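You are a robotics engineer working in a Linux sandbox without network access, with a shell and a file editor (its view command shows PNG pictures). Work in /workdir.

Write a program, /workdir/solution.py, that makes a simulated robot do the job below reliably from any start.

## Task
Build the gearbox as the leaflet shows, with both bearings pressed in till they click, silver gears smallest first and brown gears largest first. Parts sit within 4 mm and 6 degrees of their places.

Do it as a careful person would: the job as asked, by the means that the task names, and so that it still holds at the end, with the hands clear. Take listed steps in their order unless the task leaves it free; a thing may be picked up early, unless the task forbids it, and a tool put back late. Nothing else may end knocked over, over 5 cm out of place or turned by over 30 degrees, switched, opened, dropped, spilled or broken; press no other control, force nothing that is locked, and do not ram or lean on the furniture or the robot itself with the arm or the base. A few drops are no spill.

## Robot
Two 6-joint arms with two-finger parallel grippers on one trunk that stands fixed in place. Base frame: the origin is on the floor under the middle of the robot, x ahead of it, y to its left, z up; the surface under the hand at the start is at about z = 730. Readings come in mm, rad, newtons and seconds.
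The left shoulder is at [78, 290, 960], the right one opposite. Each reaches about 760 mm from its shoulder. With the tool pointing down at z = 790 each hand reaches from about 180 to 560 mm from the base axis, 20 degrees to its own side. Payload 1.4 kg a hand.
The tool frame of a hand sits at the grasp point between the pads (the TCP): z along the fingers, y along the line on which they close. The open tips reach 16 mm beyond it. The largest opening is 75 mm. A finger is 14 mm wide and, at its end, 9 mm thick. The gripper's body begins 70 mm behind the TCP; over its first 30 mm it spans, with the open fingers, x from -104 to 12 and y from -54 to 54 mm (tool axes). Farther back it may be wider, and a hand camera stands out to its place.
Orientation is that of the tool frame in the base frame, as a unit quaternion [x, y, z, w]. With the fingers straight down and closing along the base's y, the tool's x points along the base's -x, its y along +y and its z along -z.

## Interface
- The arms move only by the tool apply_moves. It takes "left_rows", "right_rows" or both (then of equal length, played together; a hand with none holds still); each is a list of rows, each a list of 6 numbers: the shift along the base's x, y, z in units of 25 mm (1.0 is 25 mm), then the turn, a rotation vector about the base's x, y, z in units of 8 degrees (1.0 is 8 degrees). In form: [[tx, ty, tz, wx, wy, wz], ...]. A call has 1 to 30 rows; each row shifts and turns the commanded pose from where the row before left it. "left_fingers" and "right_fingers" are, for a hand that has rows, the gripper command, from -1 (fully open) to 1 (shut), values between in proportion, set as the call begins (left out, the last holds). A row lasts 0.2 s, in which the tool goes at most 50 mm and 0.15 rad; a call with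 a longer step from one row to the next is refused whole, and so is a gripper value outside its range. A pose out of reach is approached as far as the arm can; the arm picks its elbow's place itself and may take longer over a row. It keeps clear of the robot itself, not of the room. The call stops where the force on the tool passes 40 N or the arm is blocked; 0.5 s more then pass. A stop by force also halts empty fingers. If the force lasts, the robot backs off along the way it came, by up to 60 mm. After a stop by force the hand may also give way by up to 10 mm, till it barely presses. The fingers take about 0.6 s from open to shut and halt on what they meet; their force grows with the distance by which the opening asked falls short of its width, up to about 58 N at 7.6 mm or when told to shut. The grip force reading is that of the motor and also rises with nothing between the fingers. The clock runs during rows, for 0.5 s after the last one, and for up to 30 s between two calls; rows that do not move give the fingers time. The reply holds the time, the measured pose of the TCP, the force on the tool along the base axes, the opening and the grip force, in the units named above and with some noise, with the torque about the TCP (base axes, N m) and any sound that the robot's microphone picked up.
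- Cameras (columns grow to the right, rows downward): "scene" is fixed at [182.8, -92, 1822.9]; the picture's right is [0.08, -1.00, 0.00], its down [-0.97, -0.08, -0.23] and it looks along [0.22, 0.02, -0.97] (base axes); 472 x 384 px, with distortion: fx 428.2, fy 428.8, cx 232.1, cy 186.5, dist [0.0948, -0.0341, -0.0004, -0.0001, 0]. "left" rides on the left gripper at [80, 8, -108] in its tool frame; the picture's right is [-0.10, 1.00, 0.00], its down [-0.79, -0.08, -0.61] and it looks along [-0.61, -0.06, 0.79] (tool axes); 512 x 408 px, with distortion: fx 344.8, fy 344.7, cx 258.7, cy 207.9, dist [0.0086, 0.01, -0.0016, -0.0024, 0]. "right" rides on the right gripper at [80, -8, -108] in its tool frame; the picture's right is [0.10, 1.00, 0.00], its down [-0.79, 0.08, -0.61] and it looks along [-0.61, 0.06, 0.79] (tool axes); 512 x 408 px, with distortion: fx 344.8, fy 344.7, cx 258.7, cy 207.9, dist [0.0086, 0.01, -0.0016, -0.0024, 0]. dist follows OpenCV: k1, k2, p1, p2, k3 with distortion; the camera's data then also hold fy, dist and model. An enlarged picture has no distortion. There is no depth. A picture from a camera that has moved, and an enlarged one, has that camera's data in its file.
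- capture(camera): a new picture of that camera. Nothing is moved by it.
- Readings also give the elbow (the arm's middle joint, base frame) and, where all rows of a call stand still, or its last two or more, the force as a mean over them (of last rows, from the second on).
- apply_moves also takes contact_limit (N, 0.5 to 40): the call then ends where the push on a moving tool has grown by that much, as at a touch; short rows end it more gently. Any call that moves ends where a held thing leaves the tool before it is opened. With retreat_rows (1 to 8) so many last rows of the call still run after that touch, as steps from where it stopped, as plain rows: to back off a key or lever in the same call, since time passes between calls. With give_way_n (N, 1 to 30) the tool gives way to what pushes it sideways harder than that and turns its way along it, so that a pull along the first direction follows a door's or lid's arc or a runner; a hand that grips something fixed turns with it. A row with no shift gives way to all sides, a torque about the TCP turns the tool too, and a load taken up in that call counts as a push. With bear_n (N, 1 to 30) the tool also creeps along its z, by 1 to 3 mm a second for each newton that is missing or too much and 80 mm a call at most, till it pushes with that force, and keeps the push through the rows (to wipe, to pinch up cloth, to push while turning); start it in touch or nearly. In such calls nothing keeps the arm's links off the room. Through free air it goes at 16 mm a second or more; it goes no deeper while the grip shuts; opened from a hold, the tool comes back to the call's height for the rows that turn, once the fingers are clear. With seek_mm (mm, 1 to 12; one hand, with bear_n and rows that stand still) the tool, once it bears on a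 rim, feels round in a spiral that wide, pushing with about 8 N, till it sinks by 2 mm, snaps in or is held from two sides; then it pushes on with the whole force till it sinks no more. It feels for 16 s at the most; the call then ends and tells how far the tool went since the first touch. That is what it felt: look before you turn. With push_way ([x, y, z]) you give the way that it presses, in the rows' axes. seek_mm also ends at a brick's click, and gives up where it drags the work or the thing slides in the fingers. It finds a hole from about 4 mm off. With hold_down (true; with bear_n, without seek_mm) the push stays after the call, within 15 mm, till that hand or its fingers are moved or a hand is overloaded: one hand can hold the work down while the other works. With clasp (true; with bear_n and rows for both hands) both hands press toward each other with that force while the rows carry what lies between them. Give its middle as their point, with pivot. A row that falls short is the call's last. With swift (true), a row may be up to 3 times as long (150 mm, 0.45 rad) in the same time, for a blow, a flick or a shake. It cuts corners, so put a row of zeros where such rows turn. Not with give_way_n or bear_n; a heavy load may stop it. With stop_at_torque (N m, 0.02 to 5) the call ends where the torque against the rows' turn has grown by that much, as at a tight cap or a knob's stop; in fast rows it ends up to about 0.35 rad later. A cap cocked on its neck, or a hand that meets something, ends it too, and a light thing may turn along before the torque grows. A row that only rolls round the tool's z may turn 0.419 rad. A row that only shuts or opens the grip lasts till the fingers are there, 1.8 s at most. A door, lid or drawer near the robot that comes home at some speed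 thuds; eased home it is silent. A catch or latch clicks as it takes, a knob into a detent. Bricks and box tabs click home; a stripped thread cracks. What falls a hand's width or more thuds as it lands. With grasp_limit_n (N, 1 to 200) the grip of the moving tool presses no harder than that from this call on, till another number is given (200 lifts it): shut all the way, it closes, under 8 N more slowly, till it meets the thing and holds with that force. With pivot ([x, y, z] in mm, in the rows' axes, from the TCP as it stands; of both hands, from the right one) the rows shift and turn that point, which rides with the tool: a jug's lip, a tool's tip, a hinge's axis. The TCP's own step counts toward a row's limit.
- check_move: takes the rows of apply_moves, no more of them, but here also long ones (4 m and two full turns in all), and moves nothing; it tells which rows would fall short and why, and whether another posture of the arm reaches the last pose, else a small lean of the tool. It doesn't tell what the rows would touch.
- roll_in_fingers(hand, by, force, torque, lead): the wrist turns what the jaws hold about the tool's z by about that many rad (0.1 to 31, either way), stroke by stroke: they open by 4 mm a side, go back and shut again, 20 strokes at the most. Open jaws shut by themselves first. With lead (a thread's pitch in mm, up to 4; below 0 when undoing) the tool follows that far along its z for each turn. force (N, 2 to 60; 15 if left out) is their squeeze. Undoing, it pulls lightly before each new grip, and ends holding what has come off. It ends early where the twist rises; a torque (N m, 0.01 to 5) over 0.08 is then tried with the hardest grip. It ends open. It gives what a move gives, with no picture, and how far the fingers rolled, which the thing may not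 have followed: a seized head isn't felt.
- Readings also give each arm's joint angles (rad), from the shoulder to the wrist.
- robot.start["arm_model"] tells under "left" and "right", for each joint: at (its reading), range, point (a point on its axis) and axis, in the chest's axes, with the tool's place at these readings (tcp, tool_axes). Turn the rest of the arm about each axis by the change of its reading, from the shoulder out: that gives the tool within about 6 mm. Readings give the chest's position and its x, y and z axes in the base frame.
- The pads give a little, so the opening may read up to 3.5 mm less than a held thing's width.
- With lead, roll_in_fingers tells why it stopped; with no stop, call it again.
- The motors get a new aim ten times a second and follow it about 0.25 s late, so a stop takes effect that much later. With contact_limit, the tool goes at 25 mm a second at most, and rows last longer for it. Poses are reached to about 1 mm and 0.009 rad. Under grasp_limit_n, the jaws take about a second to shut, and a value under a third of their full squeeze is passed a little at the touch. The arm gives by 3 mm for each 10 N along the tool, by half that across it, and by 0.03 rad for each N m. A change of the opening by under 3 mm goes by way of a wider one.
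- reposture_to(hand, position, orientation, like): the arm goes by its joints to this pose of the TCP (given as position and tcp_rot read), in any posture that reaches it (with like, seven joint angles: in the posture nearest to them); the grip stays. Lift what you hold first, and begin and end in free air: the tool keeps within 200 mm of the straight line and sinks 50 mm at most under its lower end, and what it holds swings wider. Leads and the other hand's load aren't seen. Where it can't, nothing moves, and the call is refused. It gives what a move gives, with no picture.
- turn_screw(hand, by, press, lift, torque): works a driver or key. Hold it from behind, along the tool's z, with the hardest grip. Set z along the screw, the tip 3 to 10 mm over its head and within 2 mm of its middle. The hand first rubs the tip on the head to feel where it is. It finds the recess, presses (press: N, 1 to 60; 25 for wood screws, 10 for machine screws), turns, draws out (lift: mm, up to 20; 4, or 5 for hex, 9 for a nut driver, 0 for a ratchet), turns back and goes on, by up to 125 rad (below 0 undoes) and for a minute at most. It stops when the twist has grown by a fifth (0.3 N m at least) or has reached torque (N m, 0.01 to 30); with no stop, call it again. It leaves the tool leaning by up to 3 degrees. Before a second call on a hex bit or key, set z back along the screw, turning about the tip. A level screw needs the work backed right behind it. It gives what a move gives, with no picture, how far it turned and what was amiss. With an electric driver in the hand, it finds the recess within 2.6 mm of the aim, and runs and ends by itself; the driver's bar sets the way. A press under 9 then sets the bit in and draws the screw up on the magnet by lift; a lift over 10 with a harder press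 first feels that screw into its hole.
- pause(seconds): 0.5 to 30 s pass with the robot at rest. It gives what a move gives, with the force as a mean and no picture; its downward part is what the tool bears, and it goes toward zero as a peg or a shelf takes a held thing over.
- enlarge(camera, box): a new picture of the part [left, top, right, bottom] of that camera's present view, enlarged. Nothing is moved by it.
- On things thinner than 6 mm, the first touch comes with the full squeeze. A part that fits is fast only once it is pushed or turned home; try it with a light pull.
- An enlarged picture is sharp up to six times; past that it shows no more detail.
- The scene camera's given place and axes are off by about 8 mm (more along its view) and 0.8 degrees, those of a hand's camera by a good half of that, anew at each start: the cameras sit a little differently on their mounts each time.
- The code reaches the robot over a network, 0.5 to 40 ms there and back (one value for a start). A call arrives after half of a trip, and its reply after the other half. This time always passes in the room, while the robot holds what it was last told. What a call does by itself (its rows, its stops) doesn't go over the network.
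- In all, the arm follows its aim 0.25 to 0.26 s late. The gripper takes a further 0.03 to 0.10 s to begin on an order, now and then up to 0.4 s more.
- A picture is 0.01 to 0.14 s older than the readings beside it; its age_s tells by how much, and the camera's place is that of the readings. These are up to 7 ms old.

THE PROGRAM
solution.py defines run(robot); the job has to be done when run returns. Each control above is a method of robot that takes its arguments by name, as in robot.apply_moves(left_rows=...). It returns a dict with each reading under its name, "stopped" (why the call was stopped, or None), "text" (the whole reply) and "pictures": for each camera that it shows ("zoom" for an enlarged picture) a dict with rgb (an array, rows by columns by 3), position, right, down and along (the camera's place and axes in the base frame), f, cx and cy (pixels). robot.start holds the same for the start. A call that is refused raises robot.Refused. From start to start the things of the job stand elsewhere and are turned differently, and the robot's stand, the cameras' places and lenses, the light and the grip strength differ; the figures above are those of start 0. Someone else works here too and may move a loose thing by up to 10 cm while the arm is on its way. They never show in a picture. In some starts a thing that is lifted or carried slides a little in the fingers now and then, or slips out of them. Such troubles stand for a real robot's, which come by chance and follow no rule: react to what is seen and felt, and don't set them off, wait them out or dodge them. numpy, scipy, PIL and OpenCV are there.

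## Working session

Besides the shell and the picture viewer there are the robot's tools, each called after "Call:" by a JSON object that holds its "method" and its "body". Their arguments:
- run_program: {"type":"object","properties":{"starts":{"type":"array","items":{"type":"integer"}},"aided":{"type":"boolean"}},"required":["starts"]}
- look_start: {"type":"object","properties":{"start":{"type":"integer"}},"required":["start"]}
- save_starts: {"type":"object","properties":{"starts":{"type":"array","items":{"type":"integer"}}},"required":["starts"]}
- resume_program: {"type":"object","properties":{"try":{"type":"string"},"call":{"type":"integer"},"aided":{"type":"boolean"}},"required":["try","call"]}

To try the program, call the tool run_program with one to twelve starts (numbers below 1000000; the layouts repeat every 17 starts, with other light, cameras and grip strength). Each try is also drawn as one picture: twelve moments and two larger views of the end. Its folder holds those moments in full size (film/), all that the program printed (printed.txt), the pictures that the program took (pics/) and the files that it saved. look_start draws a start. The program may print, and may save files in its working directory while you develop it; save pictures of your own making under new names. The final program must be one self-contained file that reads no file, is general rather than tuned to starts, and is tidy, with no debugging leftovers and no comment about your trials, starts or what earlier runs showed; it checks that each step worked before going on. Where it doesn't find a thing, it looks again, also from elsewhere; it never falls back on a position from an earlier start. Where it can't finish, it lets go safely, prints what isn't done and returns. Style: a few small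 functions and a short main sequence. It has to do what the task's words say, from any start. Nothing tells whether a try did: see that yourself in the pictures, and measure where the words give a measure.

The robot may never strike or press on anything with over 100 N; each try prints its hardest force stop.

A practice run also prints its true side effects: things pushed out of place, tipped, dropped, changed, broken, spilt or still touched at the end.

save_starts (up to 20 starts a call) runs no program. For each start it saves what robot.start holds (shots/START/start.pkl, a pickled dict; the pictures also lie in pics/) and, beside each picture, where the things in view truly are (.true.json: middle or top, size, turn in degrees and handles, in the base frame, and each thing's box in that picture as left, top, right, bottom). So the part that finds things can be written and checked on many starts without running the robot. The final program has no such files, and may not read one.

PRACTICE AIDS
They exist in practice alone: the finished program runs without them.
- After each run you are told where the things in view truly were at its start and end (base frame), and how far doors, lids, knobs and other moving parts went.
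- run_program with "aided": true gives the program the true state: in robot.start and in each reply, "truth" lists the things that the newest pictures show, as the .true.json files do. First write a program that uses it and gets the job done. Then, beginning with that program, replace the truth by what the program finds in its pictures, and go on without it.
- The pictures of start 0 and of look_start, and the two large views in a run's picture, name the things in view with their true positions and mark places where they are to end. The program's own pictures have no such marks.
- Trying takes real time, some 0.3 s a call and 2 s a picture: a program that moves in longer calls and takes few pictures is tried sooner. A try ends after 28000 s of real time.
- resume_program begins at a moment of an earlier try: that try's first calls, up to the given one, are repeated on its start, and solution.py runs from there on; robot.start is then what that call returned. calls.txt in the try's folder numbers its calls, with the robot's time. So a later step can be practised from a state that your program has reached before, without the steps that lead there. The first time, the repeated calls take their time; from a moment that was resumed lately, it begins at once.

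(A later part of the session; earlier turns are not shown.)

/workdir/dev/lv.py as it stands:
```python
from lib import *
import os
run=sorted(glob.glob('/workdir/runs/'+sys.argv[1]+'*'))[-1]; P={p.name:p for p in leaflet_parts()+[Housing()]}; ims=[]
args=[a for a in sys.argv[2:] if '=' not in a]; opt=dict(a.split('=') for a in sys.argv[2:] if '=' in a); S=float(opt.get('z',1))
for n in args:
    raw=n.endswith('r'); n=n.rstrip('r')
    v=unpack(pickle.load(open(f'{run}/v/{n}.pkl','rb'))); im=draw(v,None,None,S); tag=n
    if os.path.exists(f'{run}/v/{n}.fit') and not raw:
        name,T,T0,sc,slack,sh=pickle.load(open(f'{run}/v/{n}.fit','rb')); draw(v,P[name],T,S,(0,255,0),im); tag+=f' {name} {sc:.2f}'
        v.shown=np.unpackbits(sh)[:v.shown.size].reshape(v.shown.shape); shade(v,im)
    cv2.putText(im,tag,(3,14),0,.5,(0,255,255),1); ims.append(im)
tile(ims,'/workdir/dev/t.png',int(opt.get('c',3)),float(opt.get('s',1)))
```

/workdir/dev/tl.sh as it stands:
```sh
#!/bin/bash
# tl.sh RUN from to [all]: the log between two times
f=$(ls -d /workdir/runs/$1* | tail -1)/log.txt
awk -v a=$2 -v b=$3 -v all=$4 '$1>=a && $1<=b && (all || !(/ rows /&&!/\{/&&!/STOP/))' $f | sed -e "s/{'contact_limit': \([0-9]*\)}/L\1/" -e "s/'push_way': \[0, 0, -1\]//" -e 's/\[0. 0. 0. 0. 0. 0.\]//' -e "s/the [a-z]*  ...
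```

View /workdir/dev/a.png

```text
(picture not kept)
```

View /workdir/dev/b.png

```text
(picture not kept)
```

```bash
cd /workdir/dev; ./tl.sh 044_start150 2330 2440 | grep -v "err \[" | head -50; echo; grep -E "find#|see#.*bridge|plan |PRINT|DROP" ../runs/044_start151/log.txt | awk '$1>1325' | cut -c1-150 | head -30
```

```text
2335.1 DROP large silver gear [-2. 33.6 117. ]
2336.3 r rows 3 [6.5 8.5 -0.4 -0.7 0.1 5.4] fingers -0.57 -> [327.7 -8.6 862.9] F [-2.1 -4.7 0.1] w 58.8 s0.02 
2337.5 r rows 3 fingers -0.57 -> [327.9 -8.6 863. ] F [-2.1 -3. -1. ] w 58.8 s0.00 
2337.5 PRINT Trying again: the large silver gear is not where it should be.
2341.4 see#388 housing 0.77 c1.0 [322.3 -52.1 749.6] d [1.1 0.2 -0.4] tilt 0.6
2341.4 see#389 large silver gear 0.34 c0.0 [320.3 -70.6 796.9] d [-0.9 -39.9 -2.6] tilt 2.3
2341.4 == survey
2345.0 find#390 large silver gear 0.57 [297. 5. 762.] t27 | 0.34 [299. -1. 785.] t63
2345.0 see#391 large silver gear 0.69 c1.0 [297.7 6.3 759.2] d [0.7 1.2 -2.7] tilt 28.0
2345.0 map large silver gear [298 6 759] 0.69; bridge [337 -275 734] 0.89
2345.0 == pick large silver gear calls 1278
2345.0 plan large silver gear cost 30.0 right slant 10 off 2 pitch 20 head 77 skew -8 play 12 at [297.7 6.3 759.2]
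2363.5 see#392 housing 0.73 c1.0 [321.6 -49.7 751.4] d [0.5 2.5 1.4] tilt 0.3
2363.5 see#393 large silver gear 0.69 c1.0 [298.3 4.1 757.3] d [0.6 -2.2 -1.9] tilt 27.8
2363.5 plan large silver gear cost 31.3 right slant 5 off 1 pitch 19 head 78 skew -8 play 12 at [298.3 4.1 757.3]
2379.2 r rows 3 fingers -0.52 -> [311.3 11. 867.2] F [-3.2 -3.4 -0.2] w 56.5 s0.41 
2383.5 r rows 15 [-8.5 -6.7 -54.5 -0.2 0.8 0.6] L14 -> [301.7 -0.8 813.1] F [-0.2 0.9 0.2] w 56.5 s0.00 
2383.5 see#395 large silver gear 0.66 c1.0 [297.8 4.9 759. ] d [-0.5 0.9 1.6] tilt 27.6
2385.9 r rows 7 [1. 5.4 -15.1 -0. -0.6 0.2] L14 -> [300.6 5.8 798.8] F [-2.5 -2.6 1.6] w 56.5 s0.00 
2385.9 see#396 large silver gear 0.62 c1.0 [298. 4.6 758.8] d [0.2 -0.3 -0.1] tilt 27.6
2385.9 steer off 1.46
2388.4 r rows 6 [1. -0.9 -26.7 -0. 0. -0. ] L14 -> [301.2 4.2 782.7] F [-2.7 -2.3 2.5] w 56.4 s0.00 STOP force
2388.4 see#397 large silver gear 0.55 c1.0 [298.7 5.5 759.3] d [0.7 0.9 0.5] tilt 27.3
2390.2 r rows 2 [-0.1 -0. -8.6 -0. -0. 0. ] L14 -> [301.5 4.4 782.8] F [-4.2 -3.4 0.9] w 56.4 s0.00 STOP force
2390.2 see#398 large silver gear 0.57 c1.0 [298. 5.3 759.8] d [-0.6 -0.2 0.4] tilt 27.3
2391.9 r rows 2 [-0.4 -0.2 -8.8 0. 0. 0. ] L14 -> [302.9 6.7 782.1] F [-3.1 -3.3 1.1] w 56.4 s0.00 STOP force
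2391.9 see#399 large silver gear 0.60 c1.0 [297.7 5.7 759.8] d [-0.3 0.3 0.1] tilt 27.3
2393.6 r rows 2 [-0.4 -0.3 -8.8 -0. -0. -0. ] L14 -> [303.3 6.6 782.1] F [-4.1 -3.3 1.6] w 56.4 s0.00 STOP force
2393.6 see#400 large silver gear 0.58 c1.0 [297.9 5.4 759.8] d [0.2 -0.3 -0. ] tilt 27.2
2393.6 PRINT Trying again: the fingers did not get down round the large silver gear.
2399.7 == pick large silver gear calls 1302
2399.7 plan large silver gear cost 32.0 right slant 20 off 3 pitch 31 head 77 skew 0 play 14 at [297.9 5.4 759.8]
2409.4 see#401 housing 0.75 c1.0 [322.5 -49.6 751.8] d [1.4 2.6 1.8] tilt 0.3
2409.4 see#402 large silver gear 0.70 c1.0 [298.3 4.2 757.1] d [0.4 -1.2 -2.7] tilt 27.8
2409.4 plan large silver gear cost 40.7 right slant 5 off 1 pitch 19 head 78 skew -8 play 12 at [298.3 4.2 757.1]
2423.6 r rows 3 fingers -0.52 -> [309.6 6.4 869.6] F [-2.5 -2.9 -0.2] w 56.5 s0.32 
2427.3 r rows 16 [-6.8 -1.9 -57.2 -0. 1.5 0.9] L14 -> [301.5 3.7 813.9] F [-0.2 -0.8 0.9] w 56.5 s0.00 
2427.3 see#404 large silver gear 0.68 c1.0 [297.3 4.2 759.1] d [-1.1 -0. 2.1] tilt 27.5
2429.5 r rows 6 [0.1 0.4 -15.8 0.1 -0.7 0.5] L14 -> [302.4 5. 797.9] F [-1.5 -0.7 1.8] w 56.5 s0.00 
2429.5 see#405 large silver gear 0.62 c1.0 [297.7 3.2 759.4] d [0.4 -1.1 0.3] tilt 27.5
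2429.5 steer off 1.06
2431.9 r rows 6 [0.3 -1. -26.8 0. -0. 0. ] L14 -> [303.7 4. 783.3] F [-2.9 -3.8 0.3] w 56.5 s0.00 STOP force
2431.9 see#406 large silver gear 0.58 c1.0 [297.1 4.3 758.7] d [-0.6 1.1 -0.8] tilt 27.4
2433.6 r rows 2 [-0.1 0.3 -8.8 -0. -0. -0. ] L14 -> [303.3 3.9 782.9] F [-0.4 1.2 4.7] w 56.5 s0.00 STOP force
2433.6 see#407 large silver gear 0.59 c1.0 [296.8 4.5 758.5] d [-0.2 0.3 -0.1] tilt 27.4
2434.9 r rows 2 [0. 0.7 -8.6 -0. 0. -0. ] L14 -> [300.7 6.4 779.9] F [-0.3 -0.3 12.7] w 56.7 s0.00 
2434.9 see#408 large silver gear 0.59 c1.0 [296. 6.1 756.7] d [-0.8 1.6 -1.8] tilt 27.5
2436.3 r rows 2 [0. 0.7 -8.4 0. -0. 0. ] L14 -> [300.6 5.5 778.6] F [0.7 1.5 22.1] w 55.8 s0.00 
2436.3 see#409 large silver gear 0.58 c1.0 [296.2 5.5 756. ] d [0.2 -0.7 -0.7] tilt 28.3
2436.3 PRINT Trying again: the fingers did not get down round the large silver gear.

1329.2 DROP bridge [-24.4 -64.9 122.9]
1332.5 PRINT Trying again: the bridge is not where it should be.
1338.0   see#248 bridge 0.26 c0.6 [380.9 -13.6 802.3] d [  0.6  -0.6 -10.7] tilt 8.5
1495.7   find#257 bridge 0.47 [ 669. -167.  744.] t23 | 0.46 [ 687. -104.  748.] t107
1495.7   see#258 bridge 0.42 c0.9 [ 666.2 -164.5  746.5] d [-2.5  2.3  2.2] tilt 22.1
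1495.7   see#259 bridge 0.42 c0.9 [ 686.7 -104.1  747.8] d [0. 0. 0.] tilt 107.2
1738.5   find#272 bridge 0.40 [717.  51. 744.] t114
1738.5   see#273 bridge 0.42 c0.9 [735.5  54.  730.4] d [ 18.    2.8 -13.3] tilt 114.7
1991.4   find#286 bridge 0.43 [ 661. -190.  782.] t95 | 0.41 [ 666. -195.  751.] t41
1991.4   see#287 bridge 0.51 c0.9 [ 663.6 -188.1  780.9] d [ 2.4  1.6 -1.2] tilt 101.4
1991.4  plan bridge cost 49.0 right slant 5 off 2 pitch 39 head 100 skew 57 play 12 at [ 663.6 -188.1  780.9]
2001.9   see#288 bridge 0.39 c0.9 [ 667.7 -185.3  759.8] d [  4.1   2.8 -21.1] tilt 112.9
2001.9 PRINT Trying again: the bridge is not where it should be.
2006.0   find#289 bridge 0.40 [ 682. -178.  746.] t107
2006.0   see#290 bridge 0.42 c0.9 [ 689.4 -168.9  738.1] d [ 7.6  9.5 -7.5] tilt 108.3
2014.3   find#291 bridge 0.45 [ 681. -146.  747.] t114 | 0.40 [ 674. -163.  751.] t114
2014.3   see#292 bridge 0.40 c0.9 [ 681.4 -146.4  746.6] d [ 0.6 -0.7 -0.3] tilt 114.0
2014.3   see#293 bridge 0.39 c0.9 [ 675.6 -160.5  750. ] d [ 1.7  2.7 -1. ] tilt 114.5
2038.1   find#296 bridge 0.48 [ 673. -113.  764.] t109 | 0.47 [ 683. -101.  754.] t107 | 0.47 [ 664. -166.  751.] t26
2038.1   see#297 bridge 0.46 c0.9 [ 675.1 -111.3  762.2] d [ 1.6  1.7 -1.5] tilt 109.4
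2038.1   see#298 bridge 0.45 c0.9 [ 687.1 -101.1  750.4] d [ 3.7  0.3 -4. ] tilt 108.2
2038.1   see#299 bridge 0.43 c0.9 [ 660.8 -167.5  754.1] d [-3.7 -1.   3.1] tilt 24.7
2038.1   see#300 bridge 0.42 c0.9 [ 665.9 -168.8  748.2] d [-7.3 -0.1  7.3] tilt 23.2
2038.1   see#301 bridge 0.41 c0.9 [ 696.6 -180.9  726.5] d [ 10.8   3.1 -11.6] tilt 105.8
2046.5   find#302 bridge 0.41 [ 686. -164.  738.] t102
2046.5   see#303 bridge 0.42 c0.9 [ 673.5 -168.8  753.3] d [-12.4  -5.3  15.2] tilt 105.4
2079.7   find#306 bridge 0.47 [697.  79. 762.] t112 | 0.46 [707.  44. 749.] t110
2079.7   see#307 bridge 0.50 c0.9 [698.8  72.8 760.2] d [ 1.4 -6.5 -2.1] tilt 112.9
2079.7   see#308 bridge 0.46 c0.9 [704.8  46.1 751. ] d [-1.7  2.1  2.1] tilt 112.0
2183.5   find#316 bridge 0.42 [ 678. -207.  736.] t106
```

```bash
cd /workdir/dev; python3 lv.py 044_start150 390r 396 400 c=3 s=0.9; cp t.png t1.png;  python3 lv.py 044_start151 249r 250r 251r c=3 s=0.9; cp t.png t2.png; python3 lv.py 044_start151 252r 253r 287 c=3 s=0.9; python3 -c "
import cv2,numpy as np
cv2.imwrite('a.png',np.vstack([cv2.imread(f) for f in ('t1.png','t2.png','t.png')]))"; ./tl.sh 044_start156 655 730 | grep -v "err \[" | head -32; echo; ./tl.sh 044_start158 900 1260 | grep -E "see|find|plan|PRINT|fingers 1" | head -60 | cut -c1-150
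```

```text
 659.0 DROP silver shaft [-36.3 138.6 156.4]
 659.0 SOUND thud clicks 1
 660.5 l rows 5 [21.8 -48.3 0.3 -2.9 -0.5 -38.4] fingers 0.18 -> [382. 59.5 907.3] F [-2.3 1.6 -0.1] w 30.3 s0.00 heard: thud
 661.6 l rows 3 fingers 0.18 -> [381.5 59.5 907.4] F [-1.7 3.1 -1. ] w 30.3 s0.00 
 661.6 PRINT Trying again: the silver shaft is not where it should be.
 661.6 == survey
 666.6 find#128 silver shaft 0.58 [355. 107. 740.] t102 | 0.44 [369. -27. 801.] t16 | 0.41 [377. -45. 779.] t17
 666.6 see#129 silver shaft 0.66 c1.0 [358.5 106.2 729.2] d [3.4 -1.1 -11.2] tilt 102.1
 666.6 map silver shaft [359 106 729] 0.66; brown shaft [416 290 767] 0.73; large brown gear [587 -15 737] 0.77; small silver gear [607 228 735] 0.83; medium brown gear [517 285 733] 0.84; medium silv
 666.6 == pick silver shaft calls 343
 666.6 plan silver shaft cost 48.0 right slant -55 off 0 pitch 47 head -2 skew 0 play 7 at [358.5 106.2 729.2]
 687.6 see#130 housing 0.70 c1.0 [394.1 -30.2 751.1] d [0.5 2.1 1.1] tilt 0.2
 687.6 see#131 silver shaft 0.69 c1.0 [356.3 104.3 739.4] d [-2.2 -1.9 10.2] tilt 95.0
 687.6 plan silver shaft cost 49.4 right slant -51 off 0 pitch 44 head -4 skew 0 play 7 at [356.3 104.3 739.4]
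 702.1 r rows 3 fingers 0.37 -> [344.4 102.2 856.9] F [-1.2 -1.1 -0.2] w 23.5 s0.36 
 706.5 r rows 19 [-4. 3.9 -72.4 0.8 -0.9 -0.5] L14 -> [339. 107.5 787.6] F [-0.1 1.4 1. ] w 23.5 s0.43 
 706.5 see#133 silver shaft 0.75 c1.0 [356.4 104.7 741.7] d [0.1 0.4 2.3] tilt 93.8
 709.4 r rows 6 [1.6 0.1 -16.3 -0.3 1. 0.6] L14 -> [340.7 105.5 769.3] F [-0.6 0. 1.7] w 23.5 s0.39 
 709.4 see#134 silver shaft 0.71 c1.0 [353.2 106. 741.6] d [-3.1 1.3 -0.1] tilt 93.5
 711.5 r rows 7 [-1.5 2.8 2.3 0.3 1.4 0.5] L14 -> [339.4 107.6 770.4] F [-0.3 -0.4 1.5] w 23.5 s0.39 
 711.5 see#135 silver shaft 0.72 c1.0 [355.2 106.2 742. ] d [2. 0.2 0.4] tilt 92.5
 711.5 steer off 0.67
 713.3 r rows 5 [-0.3 -0.6 -21.2 0. 0. 0. ] L14 -> [341.5 108.6 754.7] F [-3.9 -0.6 11.2] w 23.6 s0.34 
 713.3 see#136 silver shaft 0.69 c1.0 [355.7 104.6 739.9] d [0.5 -1.6 -2.1] tilt 93.5
 714.5 r rows 2 [-1.3 -0.8 -5.9 -0. 0. 0. ] L14 -> [341.3 108.2 754.6] F [-4.8 -1.4 17.7] w 23.5 s0.38 
 714.5 see#137 silver shaft 0.71 c1.0 [353.9 104. 739.3] d [-1.8 -0.6 -0.7] tilt 93.0
 714.5 PRINT Trying again: the fingers did not get down round the silver shaft.
 721.2 == pick silver shaft calls 367
 721.2 plan silver shaft cost 49.1 left slant -90 off 0 pitch 13 head -5 skew 0 play 14 at [353.9 104. 739.3]

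 900.9 find#159 silver shaft 0.50 [446. 148. 746.] t76 | 0.41 [311. -69. 783.] t50 | 0.35 [330. -60. 766.] t130
 900.9 see#160 silver shaft 0.15 c0.0 [437.9 138.8 752.6] d [-7.8 -9. 6.2] tilt 77.2
 900.9 see#161 silver shaft 0.14 c1.0 [362.3 -35.7 783.7] d [0.7 -0.4 -0.5] tilt 76.6
 920.4 find#162 silver shaft 0.55 [309. -40. 783.] t138 | 0.53 [302. -33. 798.] t132 | 0.52 [299. -17. 816.] t41
 920.4 see#163 silver shaft 0.39 c0.7 [305.3 -30.1 797. ] d [-3.9 10.2 14.2] tilt 139.8
 920.4 see#164 silver shaft 0.36 c0.9 [302.3 -33.8 795.6] d [0.6 -0.7 -2.3] tilt 133.6
 920.4 see#165 silver shaft 0.48 c0.8 [297.8 -14.4 820.5] d [-1.3 2.9 4.1] tilt 40.6
 928.9 find#166 silver shaft 0.52 [337. -43. 779.] t134 | 0.47 [325. -18. 815.] t28 | 0.46 [325. -31. 785.] t31
 928.9 see#167 silver shaft 0.46 c0.8 [336.4 -38. 787.1] d [-0.8 4.8 8.4] tilt 134.9
 946.9 find#168 silver shaft 0.66 [303. -183. 794.] t1 | 0.41 [295. -119. 815.] t42 | 0.35 [309. -111. 772.] t90
 946.9 see#169 silver shaft 0.61 c0.0 [305.9 -181.6 787. ] d [3.4 1.1 -7.3] tilt 0.3
 946.9 plan silver shaft cost 11.0 right slant 20 off 0 pitch 20 head 38 skew 0 play 14 at [305.9 -181.6 787. ]
 958.6 see#170 housing 0.75 c1.0 [329.4 -70.6 747.6] d [1.5 -2.6 -2.4] tilt 0.2
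 958.6 see#171 silver shaft 0.63 c0.0 [314.3 -179.3 770.9] d [8.4 2.3 -16.1] tilt 3.8
 958.6 plan silver shaft cost 26.2 right slant 20 off 0 pitch 17 head 59 skew 0 play 14 at [314.3 -179.3 770.9]
 975.8 see#173 silver shaft 0.56 c0.0 [313.6 -183.9 775.8] d [-0.7 -4.5 4.9] tilt 3.5
 978.5 see#174 silver shaft 0.55 c0.0 [314. -182.8 774.1] d [0.4 1.1 -1.7] tilt 3.7
 981.3 see#175 silver shaft 0.47 c0.0 [312.2 -184. 775.9] d [-1.8 -1.2 1.8] tilt 2.7
 983.3 r rows 5 fingers 1 -> [313.9 -183.9 795.4] F [-0.5 -0.4 3.8] w 19.4 s0.00 
 984.6 PRINT Trying again: the fingers did not shut on the silver shaft alone.
 989.5 plan silver shaft cost 28.1 left slant 25 off 0 pitch 27 head -90 skew 0 play 14 at [314.1 -183.2 776.9]
1007.9 see#176 housing 0.63 c1.0 [327.9 -68.9 748.3] d [0. -0.9 -1.7] tilt 0.3
1007.9 see#177 silver shaft 0.58 c0.0 [315. -181.3 775.3] d [0.9 1.9 -1.6] tilt 0.4
1007.9 plan silver shaft cost 26.3 left slant 20 off 0 pitch 20 head -100 skew 0 play 14 at [315. -181.3 775.3]
1024.0 see#179 silver shaft 0.44 c0.0 [314.7 -183.9 772.6] d [-0.3 -2.6 -2.7] tilt 1.8
1026.2 see#180 silver shaft 0.42 c0.2 [314.7 -183.4 774.9] d [-0.3 -2.1 -0.3] tilt 2.5
1029.0 see#181 silver shaft 0.25 c0.4 [312.2 -180.6 776.1] d [-2.8 0.7 0.8] tilt 2.6
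1031.2 l rows 5 fingers 1 -> [315.6 -179. 795.1] F [0.1 -0.3 4.4] w 19.5 s0.14 
1032.5 PRINT Trying again: the fingers did not shut on the silver shaft alone.
1037.8 plan silver shaft cost 32.6 right slant 5 off 0 pitch 5 head 80 skew 0 play 14 at [315.4 -181. 774.1]
1056.2 see#182 housing 0.74 c1.0 [328. -68.3 747.8] d [0.1 -0.3 -2.2] tilt 0.2
1056.2 see#183 silver shaft 0.59 c0.0 [315.6 -181.5 774.7] d [0.3 -0.5 0.6] tilt 2.8
1056.2 plan silver shaft cost 32.2 right slant 15 off 0 pitch 12 head 77 skew 0 play 14 at [315.6 -181.5 774.7]
1075.8 see#185 silver shaft 0.53 c0.0 [315.7 -182.7 772.9] d [0. -1.2 -1.8] tilt 4.0
1078.7 see#186 silver shaft 0.46 c0.0 [316. -182.7 772.5] d [0.3 -0. -0.4] tilt 5.0
1080.8 see#187 silver shaft 0.50 c0.0 [315.8 -182.2 772.2] d [0.2 0.5 -0.7] tilt 4.9
1083.3 see#188 silver shaft 0.47 c0.0 [314.5 -182.4 774.5] d [-1.3 -0.2 2.3] tilt 5.1
1085.4 r rows 5 fingers 1 -> [315.9 -182.9 791.6] F [0.5 -0.7 4.7] w 19.6 s0.00 
1087.5 PRINT Trying again: the fingers did not shut on the silver shaft alone.
1092.7 plan silver shaft cost 34.7 left slant 25 off 0 pitch 30 head -90 skew 0 play 14 at [316.4 -181.2 774.3]
1119.8 see#189 housing 0.65 c1.0 [327.2 -70.1 750.1] d [-0.7 -2.1 0.1] tilt 0.3
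1119.8 see#190 silver shaft 0.58 c0.0 [308.3 -163.8 800.9] d [-8.1 17.4 26.7] tilt 6.4
1119.8 PRINT Trying again: the silver shaft is not where it should be.
1136.3 find#191 silver shaft 0.53 [314. -82. 798.] t48 | 0.51 [303. -79. 804.] t40 | 0.50 [307. -70. 795.] t43
1136.3 see#192 silver shaft 0.41 c0.9 [313.1 -85.3 802.1] d [-1.2 -3.5 4.5] tilt 48.1
1136.3 see#193 silver shaft 0.36 c0.8 [307.1 -70.5 795.1] d [4. 8.4 -9.4] tilt 43.1
1136.3 see#194 silver shaft 0.28 c0.8 [307.3 -69.9 794.6] d [0. 0. 0.] tilt 42.7
1148.1 find#195 silver shaft 0.47 [310. -90. 787.] t42 | 0.44 [327. -87. 765.] t48 | 0.35 [316. -99. 762.] t105
1159.6 find#196 silver shaft 0.39 [306. -126. 783.] t112
1168.9 find#197 silver shaft 0.63 [313. -180. 768.] t29 | 0.57 [308. -182. 781.] t1 | 0.53 [283. -113. 796.] t125
1168.9 see#198 silver shaft 0.39 c0.0 [312. -180.5 769. ] d [-1. -0.6 1.3] tilt 29.8
1168.9 see#199 silver shaft 0.53 c0.0 [316.7 -179.2 770.9] d [8.2 3.3 -10. ] tilt 6.0
1168.9 see#200 silver shaft 0.27 c0.7 [288.5 -110.4 790.1] d [5.2 3. -6.3] tilt 126.9
1168.9 see#201 silver shaft 0.23 c0.8 [289.4 -120.8 796.4] d [0. 0. 0.] tilt 57.4
1168.9 see#202 silver shaft 0.09 c1.0 [419.4 -70.9 745.2] d [9.5 6.8 -1. ] tilt 63.8
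1177.3 find#203 silver shaft 0.42 [322. -99. 777.] t42 | 0.38 [303. -128. 818.] t144 | 0.35 [313. -108. 765.] t92
1192.2 find#205 silver shaft 0.59 [321. -338. 733.] t95 | 0.38 [289. -325. 760.] t30
1192.2 see#206 silver shaft 0.71 c1.0 [319.5 -337.2 736. ] d [-1.6 0.6 3.2] tilt 95.2
1199.1 find#207 silver shaft 0.45 [518. -211. 790.] t56
1199.1 plan silver shaft cost 521.5 left slant 25 off 0 pitch 80 head -10 skew 0 play 14 at [319.5 -337.2 736. ]
```

View /workdir/dev/a.png

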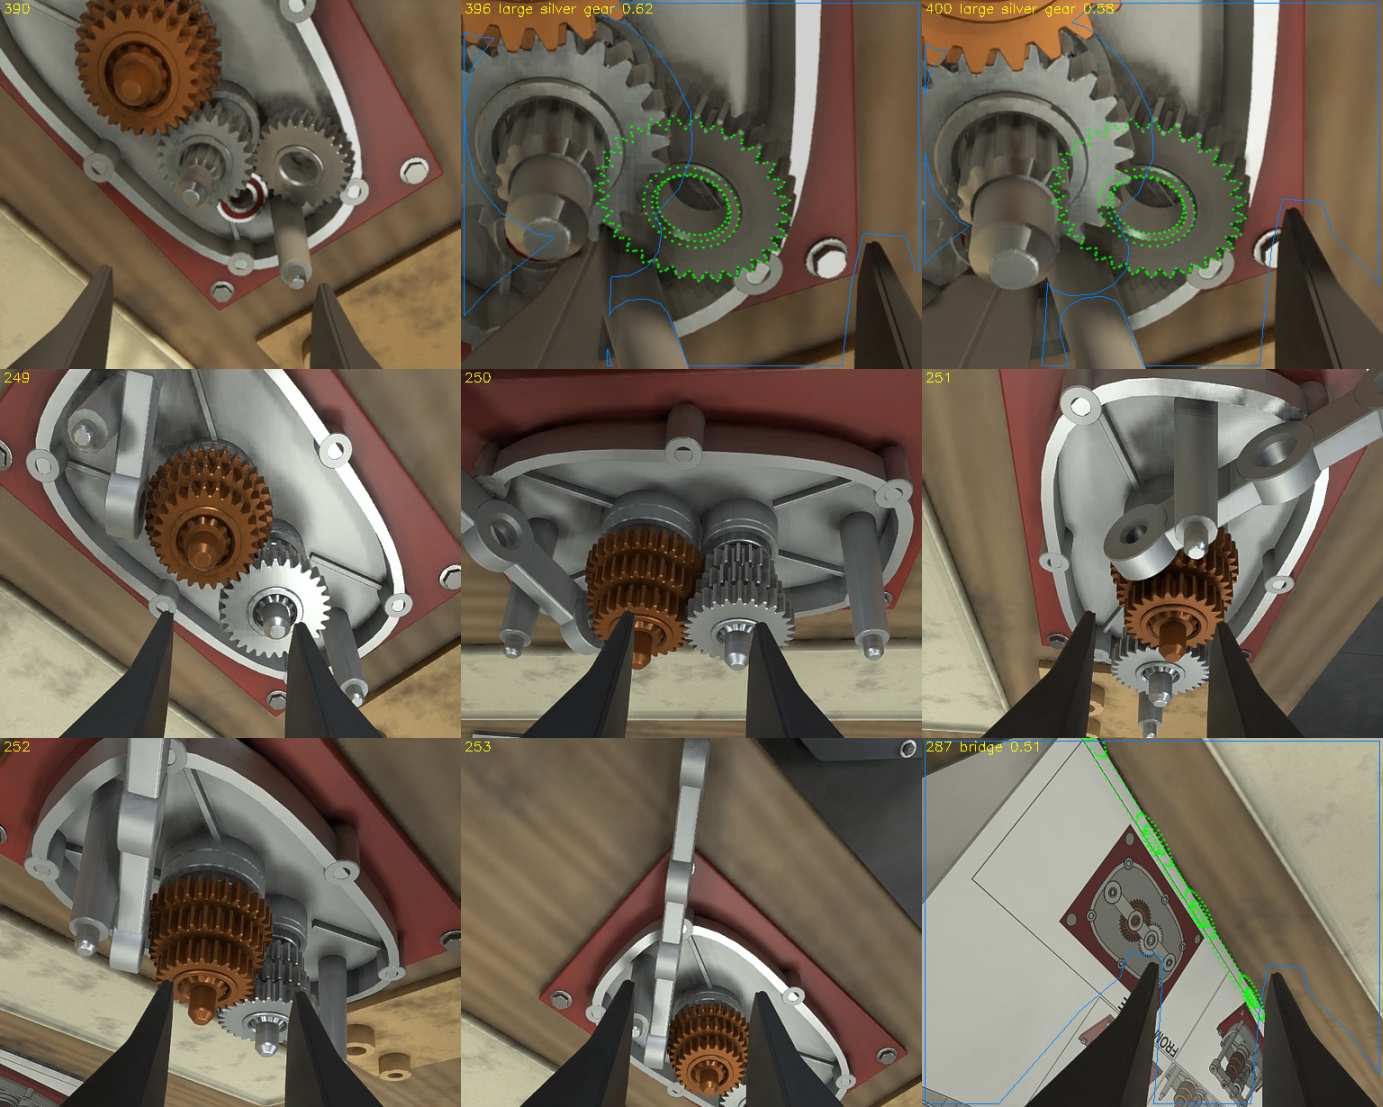

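```bash
cd /workdir/dev; ./tl.sh 044_start150 930 1180 | grep -v "housing 0" | cut -c1-170 | head -110
```

```text
 930.8 r rows 23 [33.9 43.6 -69.8 0. 2. -0.4] L14 -> [325.9 -35.6 822.6] F [-3.8 -0.5 0.8] w 15.0 s0.33 
 930.8 hold silver shaft [-0.4 0. 10. ] slant -50.6 side 0.0 w 15.0
 930.8 err [-2.2 -1.5 26.8] tilt 1.4
 933.7 r rows 6 [2.1 0.2 -2.9 1.4 -0.1 -0.1] L14 -> [326.3 -35.9 821.1] F [-0.9 0.5 -0.5] w 15.0 s0.34 
 933.7 err [-0.3 -2. 24.8] tilt 0.7
 936.4 r rows 7 [-0. 1.6 -0.8 0.5 -0.4 0.3] L14 -> [327.4 -33.2 823. ] F [-3.2 -0.9 0.6] w 15.0 s0.36 
 936.4 err [-0.7 0.6 25. ] tilt 0.3
 936.4 steer off 0.92
 938.9 r rows 7 [0. 0. -31. -0. 0. 0.] L13 -> [324.2 -30.1 818.7] F [4.6 1.1 1.5] w 15.0 s0.51 STOP force
 938.9 err [-5.7 4.8 22.5] tilt 5.7
 954.9 r rows 10 {'bear_n': 15, , 'seek_mm': 6} -> [308.9 -33.2 804.3] F [-3.6 -0.1 1.4] w 15.0 s0.42 STOP it sank and bears again, or is h went: [-18.8, 0.1, -12.0]
 954.9 err [-23.7 1.4 9.9] tilt 5.2
 957.1 hold silver shaft [-0.4 0. 10. ] slant -50.6 side 0.0 w 15.0
 957.1 err [-22.9 1.3 24.9] tilt 5.1
 960.0 r rows 9 [18.8 -2.7 -0.3 2.2 -4.6 4.1] L14 -> [325.6 -30.7 826.9] F [-2.1 -0.4 0. ] w 15.0 s0.39 
 960.0 err [-1.9 3.6 32.4] tilt 0.8
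 962.0 r rows 5 [1.3 -3.1 -8.3 -0.5 -0.6 0.1] L14 -> [325.6 -35.9 821.2] F [-4. -0.3 -0.1] w 15.0 s0.35 
 962.0 err [-0.4 -1.4 25.2] tilt 0.2
 964.9 r rows 6 [0.3 1.6 -1.2 -0.1 -0.2 -0.1] L14 -> [326.1 -35.9 818.2] F [-2.6 0.7 2.3] w 15.0 s0.35 
 964.9 err [-0.5 -1. 22.4] tilt 0.5
 964.9 steer off 1.15
 967.6 r rows 7 [0. 0. -28.4 -0. -0. 0. ] L13 -> [321.7 -31.3 818. ] F [4.5 1. 0.1] w 15.0 s0.48 STOP force
 967.6 err [-6.9 3.2 22.3] tilt 5.6
 985.5 r rows 10 {'bear_n': 15, , 'seek_mm': 9} -> [313.4 -32.5 810. ] F [4.8 1. 10. ] w 15.0 s0.47 went: [-12.3, 1.5, -4.0]
 985.5 err [-20.8 3.7 18.4] tilt 7.1
 987.1 hold silver shaft [-0.4 0. 10. ] slant -50.6 side 0.0 w 15.0
 987.1 err [-19.9 0.4 18.2] tilt 4.3
 987.1 SOUND pop clicks 0
 990.0 r rows 9 [15.9 -0.3 6.4 -0.1 -4.3 0.5] L14 -> [319.7 -48.3 813.8] F [-5.2 -3.3 1.3] w 15.0 s0.37 heard: pop
 990.0 err [-8.4 -17. 19. ] tilt 3.8
 992.8 r rows 9 [8.5 13.1 4.8 3.8 0.1 -2.8] L14 -> [323.2 -45.3 815.2] F [-8.2 -6.7 1.2] w 15.0 s0.45 
 992.8 err [-4.7 -17.3 21.5] tilt 4.6
 995.6 r rows 9 [3.9 12.9 2.5 4.6 -0.8 -1.5] L14 -> [322.6 -47.4 814.6] F [-4.9 -12.1 4.5] w 15.2 s0.34 
 995.6 err [-5.4 -16.2 19.8] tilt 4.1
 998.4 r rows 9 [5. 12.2 4.1 4.1 -0.4 -1.1] L14 -> [347.8 -10.7 821. ] F [-3.2 -0.9 0.8] w 15.3 s0.54 
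 998.4 err [25.6 37.9 22.6] tilt 10.5
1001.9 r rows 12 [-20.1 -29.2 2.4 -9.1 5.3 3.9] L14 -> [331.3 -29.3 823. ] F [-3.1 -1.4 0.4] w 15.3 s0.39 
1001.9 err [3.2 7.5 26.8] tilt 1.7
1004.0 r rows 6 [-3.1 -5.8 -2.7 -1.7 0. 0.9] L14 -> [327.7 -35.4 821. ] F [-2.8 0.1 -0.2] w 15.3 s0.41 
1004.0 err [-1.3 -1.2 25. ] tilt 0.6
1004.0 steer off 1.71
1006.4 r rows 7 [0. 0. -30.9 0. -0. -0. ] L13 -> [326.4 -35.6 796.6] F [3. -2. 10.8] w 15.3 s0.35 
1006.4 err [0.4 -4.8 3.7] tilt 1.6
1008.2 r rows 3 fingers 0.34 -> [328.7 -36.7 799.9] F [7.9 -1.2 11.5] w 24.0 s0.37 
1012.7 == make_fast silver shaft calls 500
1012.7 == inspect silver shaft calls 500
1012.7 see#166 silver shaft 0.11 c0.8 [325.7 -28.9 790.5] d [3.1 6.1 4.8] tilt 11.1
1012.7 see#167 silver shaft 0.26 c1.0 [307.8 -16.6 807.9] d [-14.8 18.3 22.2] tilt 5.3
1022.3 see#169 silver shaft 0.09 c1.0 [314.2 -25.3 778.5] d [-8.4 9.7 -7.2] tilt 15.7
1022.3 see#170 silver shaft 0.28 c1.0 [308.1 -30.9 790.7] d [-14.5 4.1 5. ] tilt 20.5
1027.0 see#172 silver shaft 0.16 c1.0 [313.7 -27.4 782.2] d [-8.8 7.6 -3.5] tilt 8.3
1027.0 see#173 silver shaft 0.16 c1.0 [311.1 -21.4 752. ] d [-11.5 13.5 -33.7] tilt 8.6
1034.5 see#175 silver shaft 0.02 c1.0 [314.6 -44.8 782. ] d [-8. -9.8 -3.7] tilt 9.3
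1034.5 see#176 silver shaft 0.04 c0.5 [324.6 -62. 760.3] d [2. -27. -25.4] tilt 9.2
1034.5 PRINT Trying again: the silver shaft is not where it should be.
1041.0 see#178 silver shaft 0.26 c1.0 [305.7 -30.5 789.2] d [-15.4 0.1 7.2] tilt 21.0
1041.0 == survey
1043.7 find#179 silver shaft 0.66 [321. -17. 764.] t82 | 0.36 [325. -7. 787.] t13 | 0.33 [302. -30. 799.] t48
1043.7 see#180 silver shaft 0.59 c1.0 [320.2 -18. 767.6] d [-1.3 -1. 3.6] tilt 82.2
1054.0 find#181 silver shaft 0.62 [322. -17. 768.] t88 | 0.42 [324. 7. 767.] t41 | 0.36 [301. -64. 794.] t40
1054.0 see#182 silver shaft 0.63 c1.0 [322.2 -17.1 767.7] d [0.3 -0. -0.3] tilt 88.0
1067.0 find#183 silver shaft 0.64 [318. -20. 765.] t85 | 0.48 [321. -33. 772.] t95 | 0.43 [309. 14. 748.] t31
1067.0 map silver shaft [318 -20 765] 0.63; brown shaft [579 -13 761] 0.71; large brown gear [492 139 740] 0.87; small silver gear [444 248 733] 0.77; medium brown gear [
1067.0 == pick silver shaft calls 536
1067.0 plan silver shaft cost 64.9 left slant -55 off 0 pitch 34 head -86 skew -8 play 12 at [318. -20.5 765.4]
1091.4 see#185 silver shaft 0.66 c1.0 [319.7 -19.4 766.6] d [1.7 1.1 1.2] tilt 87.7
1091.4 plan silver shaft cost 62.5 left slant -55 off 0 pitch 40 head -50 skew 0 play 14 at [319.7 -19.4 766.6]
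1105.0 l rows 3 fingers 0.18 -> [321.8 37. 858.4] F [1.9 -2.1 -0.8] w 31.0 s0.17 
1109.8 l rows 17 [-4.3 -41.8 -48.4 -1.3 0. 0. ] L14 -> [319.9 -6.9 814. ] F [-0.4 0.3 -0.3] w 31.0 s0.16 
1109.8 see#187 silver shaft 0.70 c1.0 [318.9 -18.6 766.6] d [-0.8 0.7 -0. ] tilt 87.0
1112.1 l rows 7 [-2.3 1.8 -18.9 1.7 0.8 1.1] L14 -> [318.5 -5.9 797. ] F [0.7 0.3 2.1] w 31.0 s0.13 
1112.1 see#188 silver shaft 0.68 c1.0 [318.5 -19.7 765.8] d [-0.4 -1.1 -0.8] tilt 87.2
1112.1 steer off 1.16
1114.0 l rows 5 [-0.6 1. -20.2 -0. 0. 0. ] L14 -> [316.9 -4.6 778.5] F [0. 1.1 4.6] w 30.9 s0.12 
1114.0 see#189 silver shaft 0.62 c1.0 [319.4 -18.2 766. ] d [0.9 1.6 0.2] tilt 87.2
1116.0 l rows 5 fingers 1 -> [322.7 -5.1 776.8] F [1.5 0.2 4.6] w 15.1 s0.13 
1120.2 == deliver left silver shaft calls 556
1120.2 hold silver shaft [1.7 -0. 11.4] slant -55.0 side 0.0 w 15.0
1120.2 == set_down left calls 556
1146.5 l rows 23 [4.6 53.6 -83.2 -0.8 -0.2 -0.2] L14 -> [288.1 272.5 811.3] F [-0.3 0.6 0.4] w 15.1 s0.36 
1148.3 l rows 6 [0.2 1. -15.1 -0.2 -0.4 0.1] L14 -> [290.9 276.2 795.5] F [-1.6 0.8 0.7] w 15.1 s0.38 
1149.2 l rows 2 [0. 0. -3. 0. 0. 0.] L7 -> [290.7 274.6 794.3] F [-0.5 1. -0.2] w 15.1 s0.38 
1150.2 l rows 2 [0. 0. -3. 0. 0. 0.] L7 -> [290.3 274.8 792.3] F [0.2 1.2 1.1] w 15.1 s0.37 
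1151.2 l rows 2 [0. 0. -3. 0. 0. 0.] L7 -> [292.4 276.1 788. ] F [-0.8 2.3 3.2] w 15.1 s0.38 
1152.1 l rows 2 [0. 0. -3. 0. 0. 0.] L7 -> [292.6 276.2 788. ] F [1.2 -1.1 7.9] w 15.1 s0.39 
1153.1 l rows 2 [0. 0. -3. 0. 0. 0.] L7 -> [290.7 275.3 789. ] F [1.7 -3.4 11.7] w 15.1 s0.39 
1154.4 l rows 3 fingers 0.18 -> [291.4 276.4 789.4] F [0.4 -2.4 11.7] w 30.1 s0.41 
1159.4 == pick silver shaft calls 571
1159.4 plan silver shaft cost 2.3 left slant 15 off 0 pitch 13 head -37 skew 0 play 14 at [291.6 285.9 776.1]
1169.9 see#190 silver shaft 0.65 c1.0 [291.6 283.5 769.5] d [0.1 -2.4 -6.5] tilt 0.8
1169.9 plan silver shaft cost 1.6 left slant 20 off 0 pitch 20 head 48 skew 0 play 14 at [291.6 283.5 769.5]
```

```bash
cd /workdir/dev; ./tl.sh 044_start154 440 2300 | grep -E "see#[0-9]* silver|find|plan|PRINT|fingers 1|hold|== set" | sed -e 's/silver shaft//' -e 's/PRINT Trying again://' -e 's/ d \[[^]]*\]//' -e 's/| .*|.*//' | cut -c1-120 | awk '!/see#/ || $4>0.42' | head -120
```

```text
 447.9  the  is not where it should be.
 452.5 see#89  0.08 c0.9 [365.3 -88.8 788.4] tilt 6.2
 464.1 find#90  0.43 [346. -110. 813.] t173 
 464.1 see#91  0.28 c1.0 [427.3 -128.7 746.2] tilt 56.8
 473.2 find#92  0.49 [339. -76. 790.] t130 
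 473.2 see#93  0.16 c1.0 [423.4 -108. 769.9] tilt 62.9
 484.6 find#94  0.46 [377. -112. 771.] t145 | 0.43 [362. -112. 769.] t147
 492.4 find#95  0.46 [352. -119. 783.] t122 
 492.4 see#96  0.15 c1.0 [593.6 -49.9 751.7] tilt 71.9
 492.4 see#97  0.19 c1.0 [577.4 -62.5 759.9] tilt 80.8
 500.1 find#98  0.43 [354. -92. 793.] t27 
 515.4 find#100  0.54 [355. -112. 784.] t37 
 515.4 see#101  0.45 c0.8 [356.5 -110.7 781.8] tilt 37.9
 515.4 plan  cost 4.4 right slant 5 off 0 pitch 43 head 83 skew 0 play 14 at [356.5 -110.7 781.8]
 523.9 see#103  0.29 c0.9 [364.4 -105.8 787.1] tilt 31.4
 523.9  the  is not where it should be.
 527.8 see#105  0.21 c0.8 [365. -96.3 792.1] tilt 0.9
 530.2 find#106  0.39 [351. -104. 807.] t18 
 538.0 find#107  0.54 [463. -161. 746.] t74 
 538.0 see#108  0.16 c1.0 [480.7 -171.4 733.7] tilt 69.0
 538.0 see#109  0.10 c1.0 [470.2 -166.8 742.4] tilt 75.0
 538.0 see#110  0.24 c1.0 [442.8 -161.9 758.9] tilt 65.0
 549.7 find#111  0.52 [371. -166. 781.] t147 
 549.7 see#112  0.37 c1.0 [371.4 -164.3 779.3] tilt 146.9
 557.6 find#113  0.55 [399. -77. 778.] t78 
 557.6 see#114  0.21 c1.0 [389. -80.3 783.4] tilt 79.7
 557.6 see#115  0.21 c1.0 [432.7 -44.9 755.2] tilt 78.6
 565.1 find#116  0.45 [353. -93. 795.] t27 
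 571.6 find#117  0.35 [355. -94. 765.] t141 | 0.34 [365. -7. 727.] t58
 571.6 see#118  0.06 c1.0 [364.9 -5.8 725.2] tilt 55.1
 584.5 find#120  0.38 [361. -158. 738.] t86 
 584.5 see#121  0.11 c0.9 [361. -157.7 740.4] tilt 84.6
 584.5 see#122  0.20 c1.0 [371.3 -162.1 755.1] tilt 102.2
 584.5 see#123  0.22 c0.7 [413.6 -225.1 771.8] tilt 2.1
 620.7 find#127  0.42 [281. -372. 803.] t16 | 0.42 [259. -334. 802.] t26
 620.7 see#128  0.43 c1.0 [260. -333.9 798.9] tilt 26.2
 620.7 plan  cost 16.7 right slant -51 off 0 pitch 25 head -23 skew 0 play 14 at [260. -333.9 798.9]
 626.4 see#129  0.39 c1.0 [258. -329.4 793.2] tilt 31.4
 626.4 plan  cost 16.5 right slant -51 off 0 pitch 20 head -25 skew 0 play 14 at [258. -329.4 793.2]
 637.2 see#131  0.40 c1.0 [260.9 -323.2 796.8] tilt 30.3
 640.2 see#132  0.26 c1.0 [261.5 -313.2 814.6] tilt 29.7
 640.2  the  is not where it should be.
 647.4 find#133  0.42 [278. -368. 792.] t20
 655.0 find#134  0.37 [236. -274. 790.] t12
 672.2 find#136  0.41 [276. -367. 793.] t22
 678.0 find#137  0.45 [280. -373. 803.] t17 
 678.0 see#138  0.40 c1.0 [280. -372.5 801.7] tilt 16.9
 678.0 see#139  0.45 c1.0 [262.6 -342.8 801.6] tilt 20.8
 683.7 find#140  0.37 [359. -99. 775.] t27 | 0.36 [347. -111. 797.] t28
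 683.7 plan  cost 2.6 right slant 20 off 0 pitch 8 head -89 skew 0 play 14 at [262.6 -342.8 801.6]
 691.2 see#141  0.37 c1.0 [262.2 -340.9 792.7] tilt 21.3
 691.2 plan  cost 2.4 right slant 20 off 0 pitch 9 head -88 skew 0 play 14 at [262.2 -340.9 792.7]
 707.5 see#143  0.04 c1.0 [266.3 -355.9 780.6] tilt 15.2
 707.5  the  is not where it should be.
 713.9 find#144  0.38 [277. -368. 789.] t20
 713.9 see#145  0.32 c1.0 [277.3 -368. 788.6] tilt 20.2
 731.2 find#147  0.38 [243. -317. 780.] t152
 738.9 find#148  0.34 [267. -329. 754.] t158
 743.9 find#149  0.45 [263. -344. 803.] t20 | 0.36 [262. -328. 774.] t148
 743.9 see#150  0.44 c1.0 [263.9 -343.1 799.7] tilt 20.2
 757.3 find#152  0.49 [595. -265. 761.] t65 | 0.37 [583. -392. 741.] t63
 757.3 see#153  0.12 c1.0 [605.2 -259.4 749.8] tilt 66.1
 763.9 find#154  0.41 [363. -140. 773.] t23 
 763.9 plan  cost 3.3 right slant 5 off 0 pitch 25 head 53 skew 0 play 14 at [263.9 -343.1 799.7]
 773.6 see#155  0.36 c1.0 [262.1 -340.3 793.4] tilt 21.3
 773.6 plan  cost 4.2 right slant 5 off 0 pitch 26 head 59 skew 0 play 14 at [262.1 -340.3 793.4]
 790.7 see#157  0.02 c1.0 [254.8 -341.3 791.4] tilt 21.1
 793.0 see#158  0.03 c0.7 [257.3 -328.4 796.5] tilt 22.3
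 795.2 see#159  0.03 c1.0 [263.1 -345.1 794.2] tilt 33.4
 798.0 see#160  0.01 c0.6 [258.8 -346.1 791.5] tilt 33.1
 802.5  the  is not where it should be.
 813.2 find#161  0.43 [259. -338. 789.] t22 | 0.34 [273. -339. 758.] t145
 813.2 see#162  0.43 c1.0 [259.1 -337.9 788. ] tilt 22.0
 835.5 find#164  0.42 [285. -232. 759.] t118 
 844.3 find#165  0.38 [286. -377. 772.] t140
 851.4 find#166  0.44 [261. -344. 802.] t20 
 851.4 see#167  0.43 c1.0 [262.3 -343.6 799.3] tilt 19.9
 858.1 find#168  0.36 [341. -107. 785.] t142 | 0.35 [363. -96. 727.] t101
 866.1 find#169  0.42 [386. -410. 790.] t9 
 872.1 find#170  0.43 [361. -140. 770.] t28 
 881.5 find#171  0.45 [357. -94. 794.] t27 
 892.3 plan  cost 4.8 right slant 5 off 0 pitch 18 head -47 skew 0 play 14 at [262.3 -343.6 799.3]
 900.8 see#173  0.42 c1.0 [262.3 -338.8 795.4] tilt 18.4
 900.8 plan  cost 5.1 right slant 5 off 0 pitch 18 head -51 skew 0 play 14 at [262.3 -338.8 795.4]
 917.9 see#175  0.40 c1.0 [261.7 -330.9 781.5] tilt 18.3
 920.4 see#176  0.09 c1.0 [256.5 -335.3 795.5] tilt 18.3
 923.2 see#177  0.09 c1.0 [255.9 -337.2 783.4] tilt 20.5
 927.4  the  is not where it should be.
 938.2 find#178  0.42 [260. -339. 790.] t21 | 0.40 [293. -375. 763.] t136
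 947.2 find#179  0.37 [237. -273. 788.] t11
 965.3 find#181  0.39 [293. -374. 758.] t136
 971.4 find#182  0.44 [280. -373. 803.] t16 | 0.37 [266. -333. 771.] t161
 971.4 see#183  0.40 c1.0 [281. -372.7 800.5] tilt 16.6
 971.4 see#184  0.32 c1.0 [265.9 -332.5 772.9] tilt 161.2
 977.6 find#185  0.36 [343. -106. 783.] t140 | 0.33 [341. -113. 770.] t87
 977.6 see#186  0.26 c1.0 [341.5 -111.3 765.3] tilt 88.4
 986.0 find#187  0.43 [592. -262. 761.] t60 
 986.0 see#188  0.15 c1.0 [595.3 -259. 758.7] tilt 57.1
 986.0 see#189  0.10 c1.0 [593.7 -258.5 760.4] tilt 51.0
 986.0 see#190  0.24 c1.0 [546. -388.1 785.9] tilt 56.9
 992.5 find#191  0.41 [362. -139. 771.] t20 
 992.5 see#192  0.25 c1.0 [373.4 -150.6 713. ] tilt 100.6
1002.6 find#193  0.43 [342. -93. 818.] t27 
1020.6 find#195  0.38 [492. 106. 755.] t62
1020.6 see#196  0.20 c1.0 [502.4 118.3 738. ] tilt 64.8
1094.4 find#205  0.42 [352. -113. 822.] t22 
1102.4 find#206  0.55 [334. -126. 810.] t42 
1102.4 see#207  0.36 c0.8 [343.2 -129.9 797.4] tilt 43.1
1102.4 see#208  0.38 c0.7 [356.2 -128.9 784. ] tilt 134.4
1118.1 find#210  0.43 [369. -36. 773.] t5 
1146.3 find#213  0.57 [283. 51. 777.] t2 | 0.34 [367. -32. 745.] t38
1146.3 see#214  0.58 c0.0 [277.3 55.5 786.3] tilt 1.3
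1146.3 see#215  0.06 c1.0 [356.3 -23.6 760.3] tilt 38.0
1170.5 find#218  0.34 [445. -460. 751.] t94
1170.5 see#219  0.20 c1.0 [441.2 -459.1 756. ] tilt 94.3
1219.5 find#226  0.65 [403. -8. 759.] t132 
1219.5 see#227  0.67 c1.0 [402.2 -6.8 757.4] tilt 132.2
1219.5 plan  cost 47.2 left slant -100 off 0 pitch 32 head -101 skew 0 play 14 at [402.2 -6.8 757.4]
1237.5 see#229  0.63 c1.0 [402.4 -9.5 758. ] tilt 132.1
1237.5 plan  cost 45.8 left slant -90 off 0 pitch 42 head -103 skew 0 play 14 at [402.4 -9.5 758. ]
```

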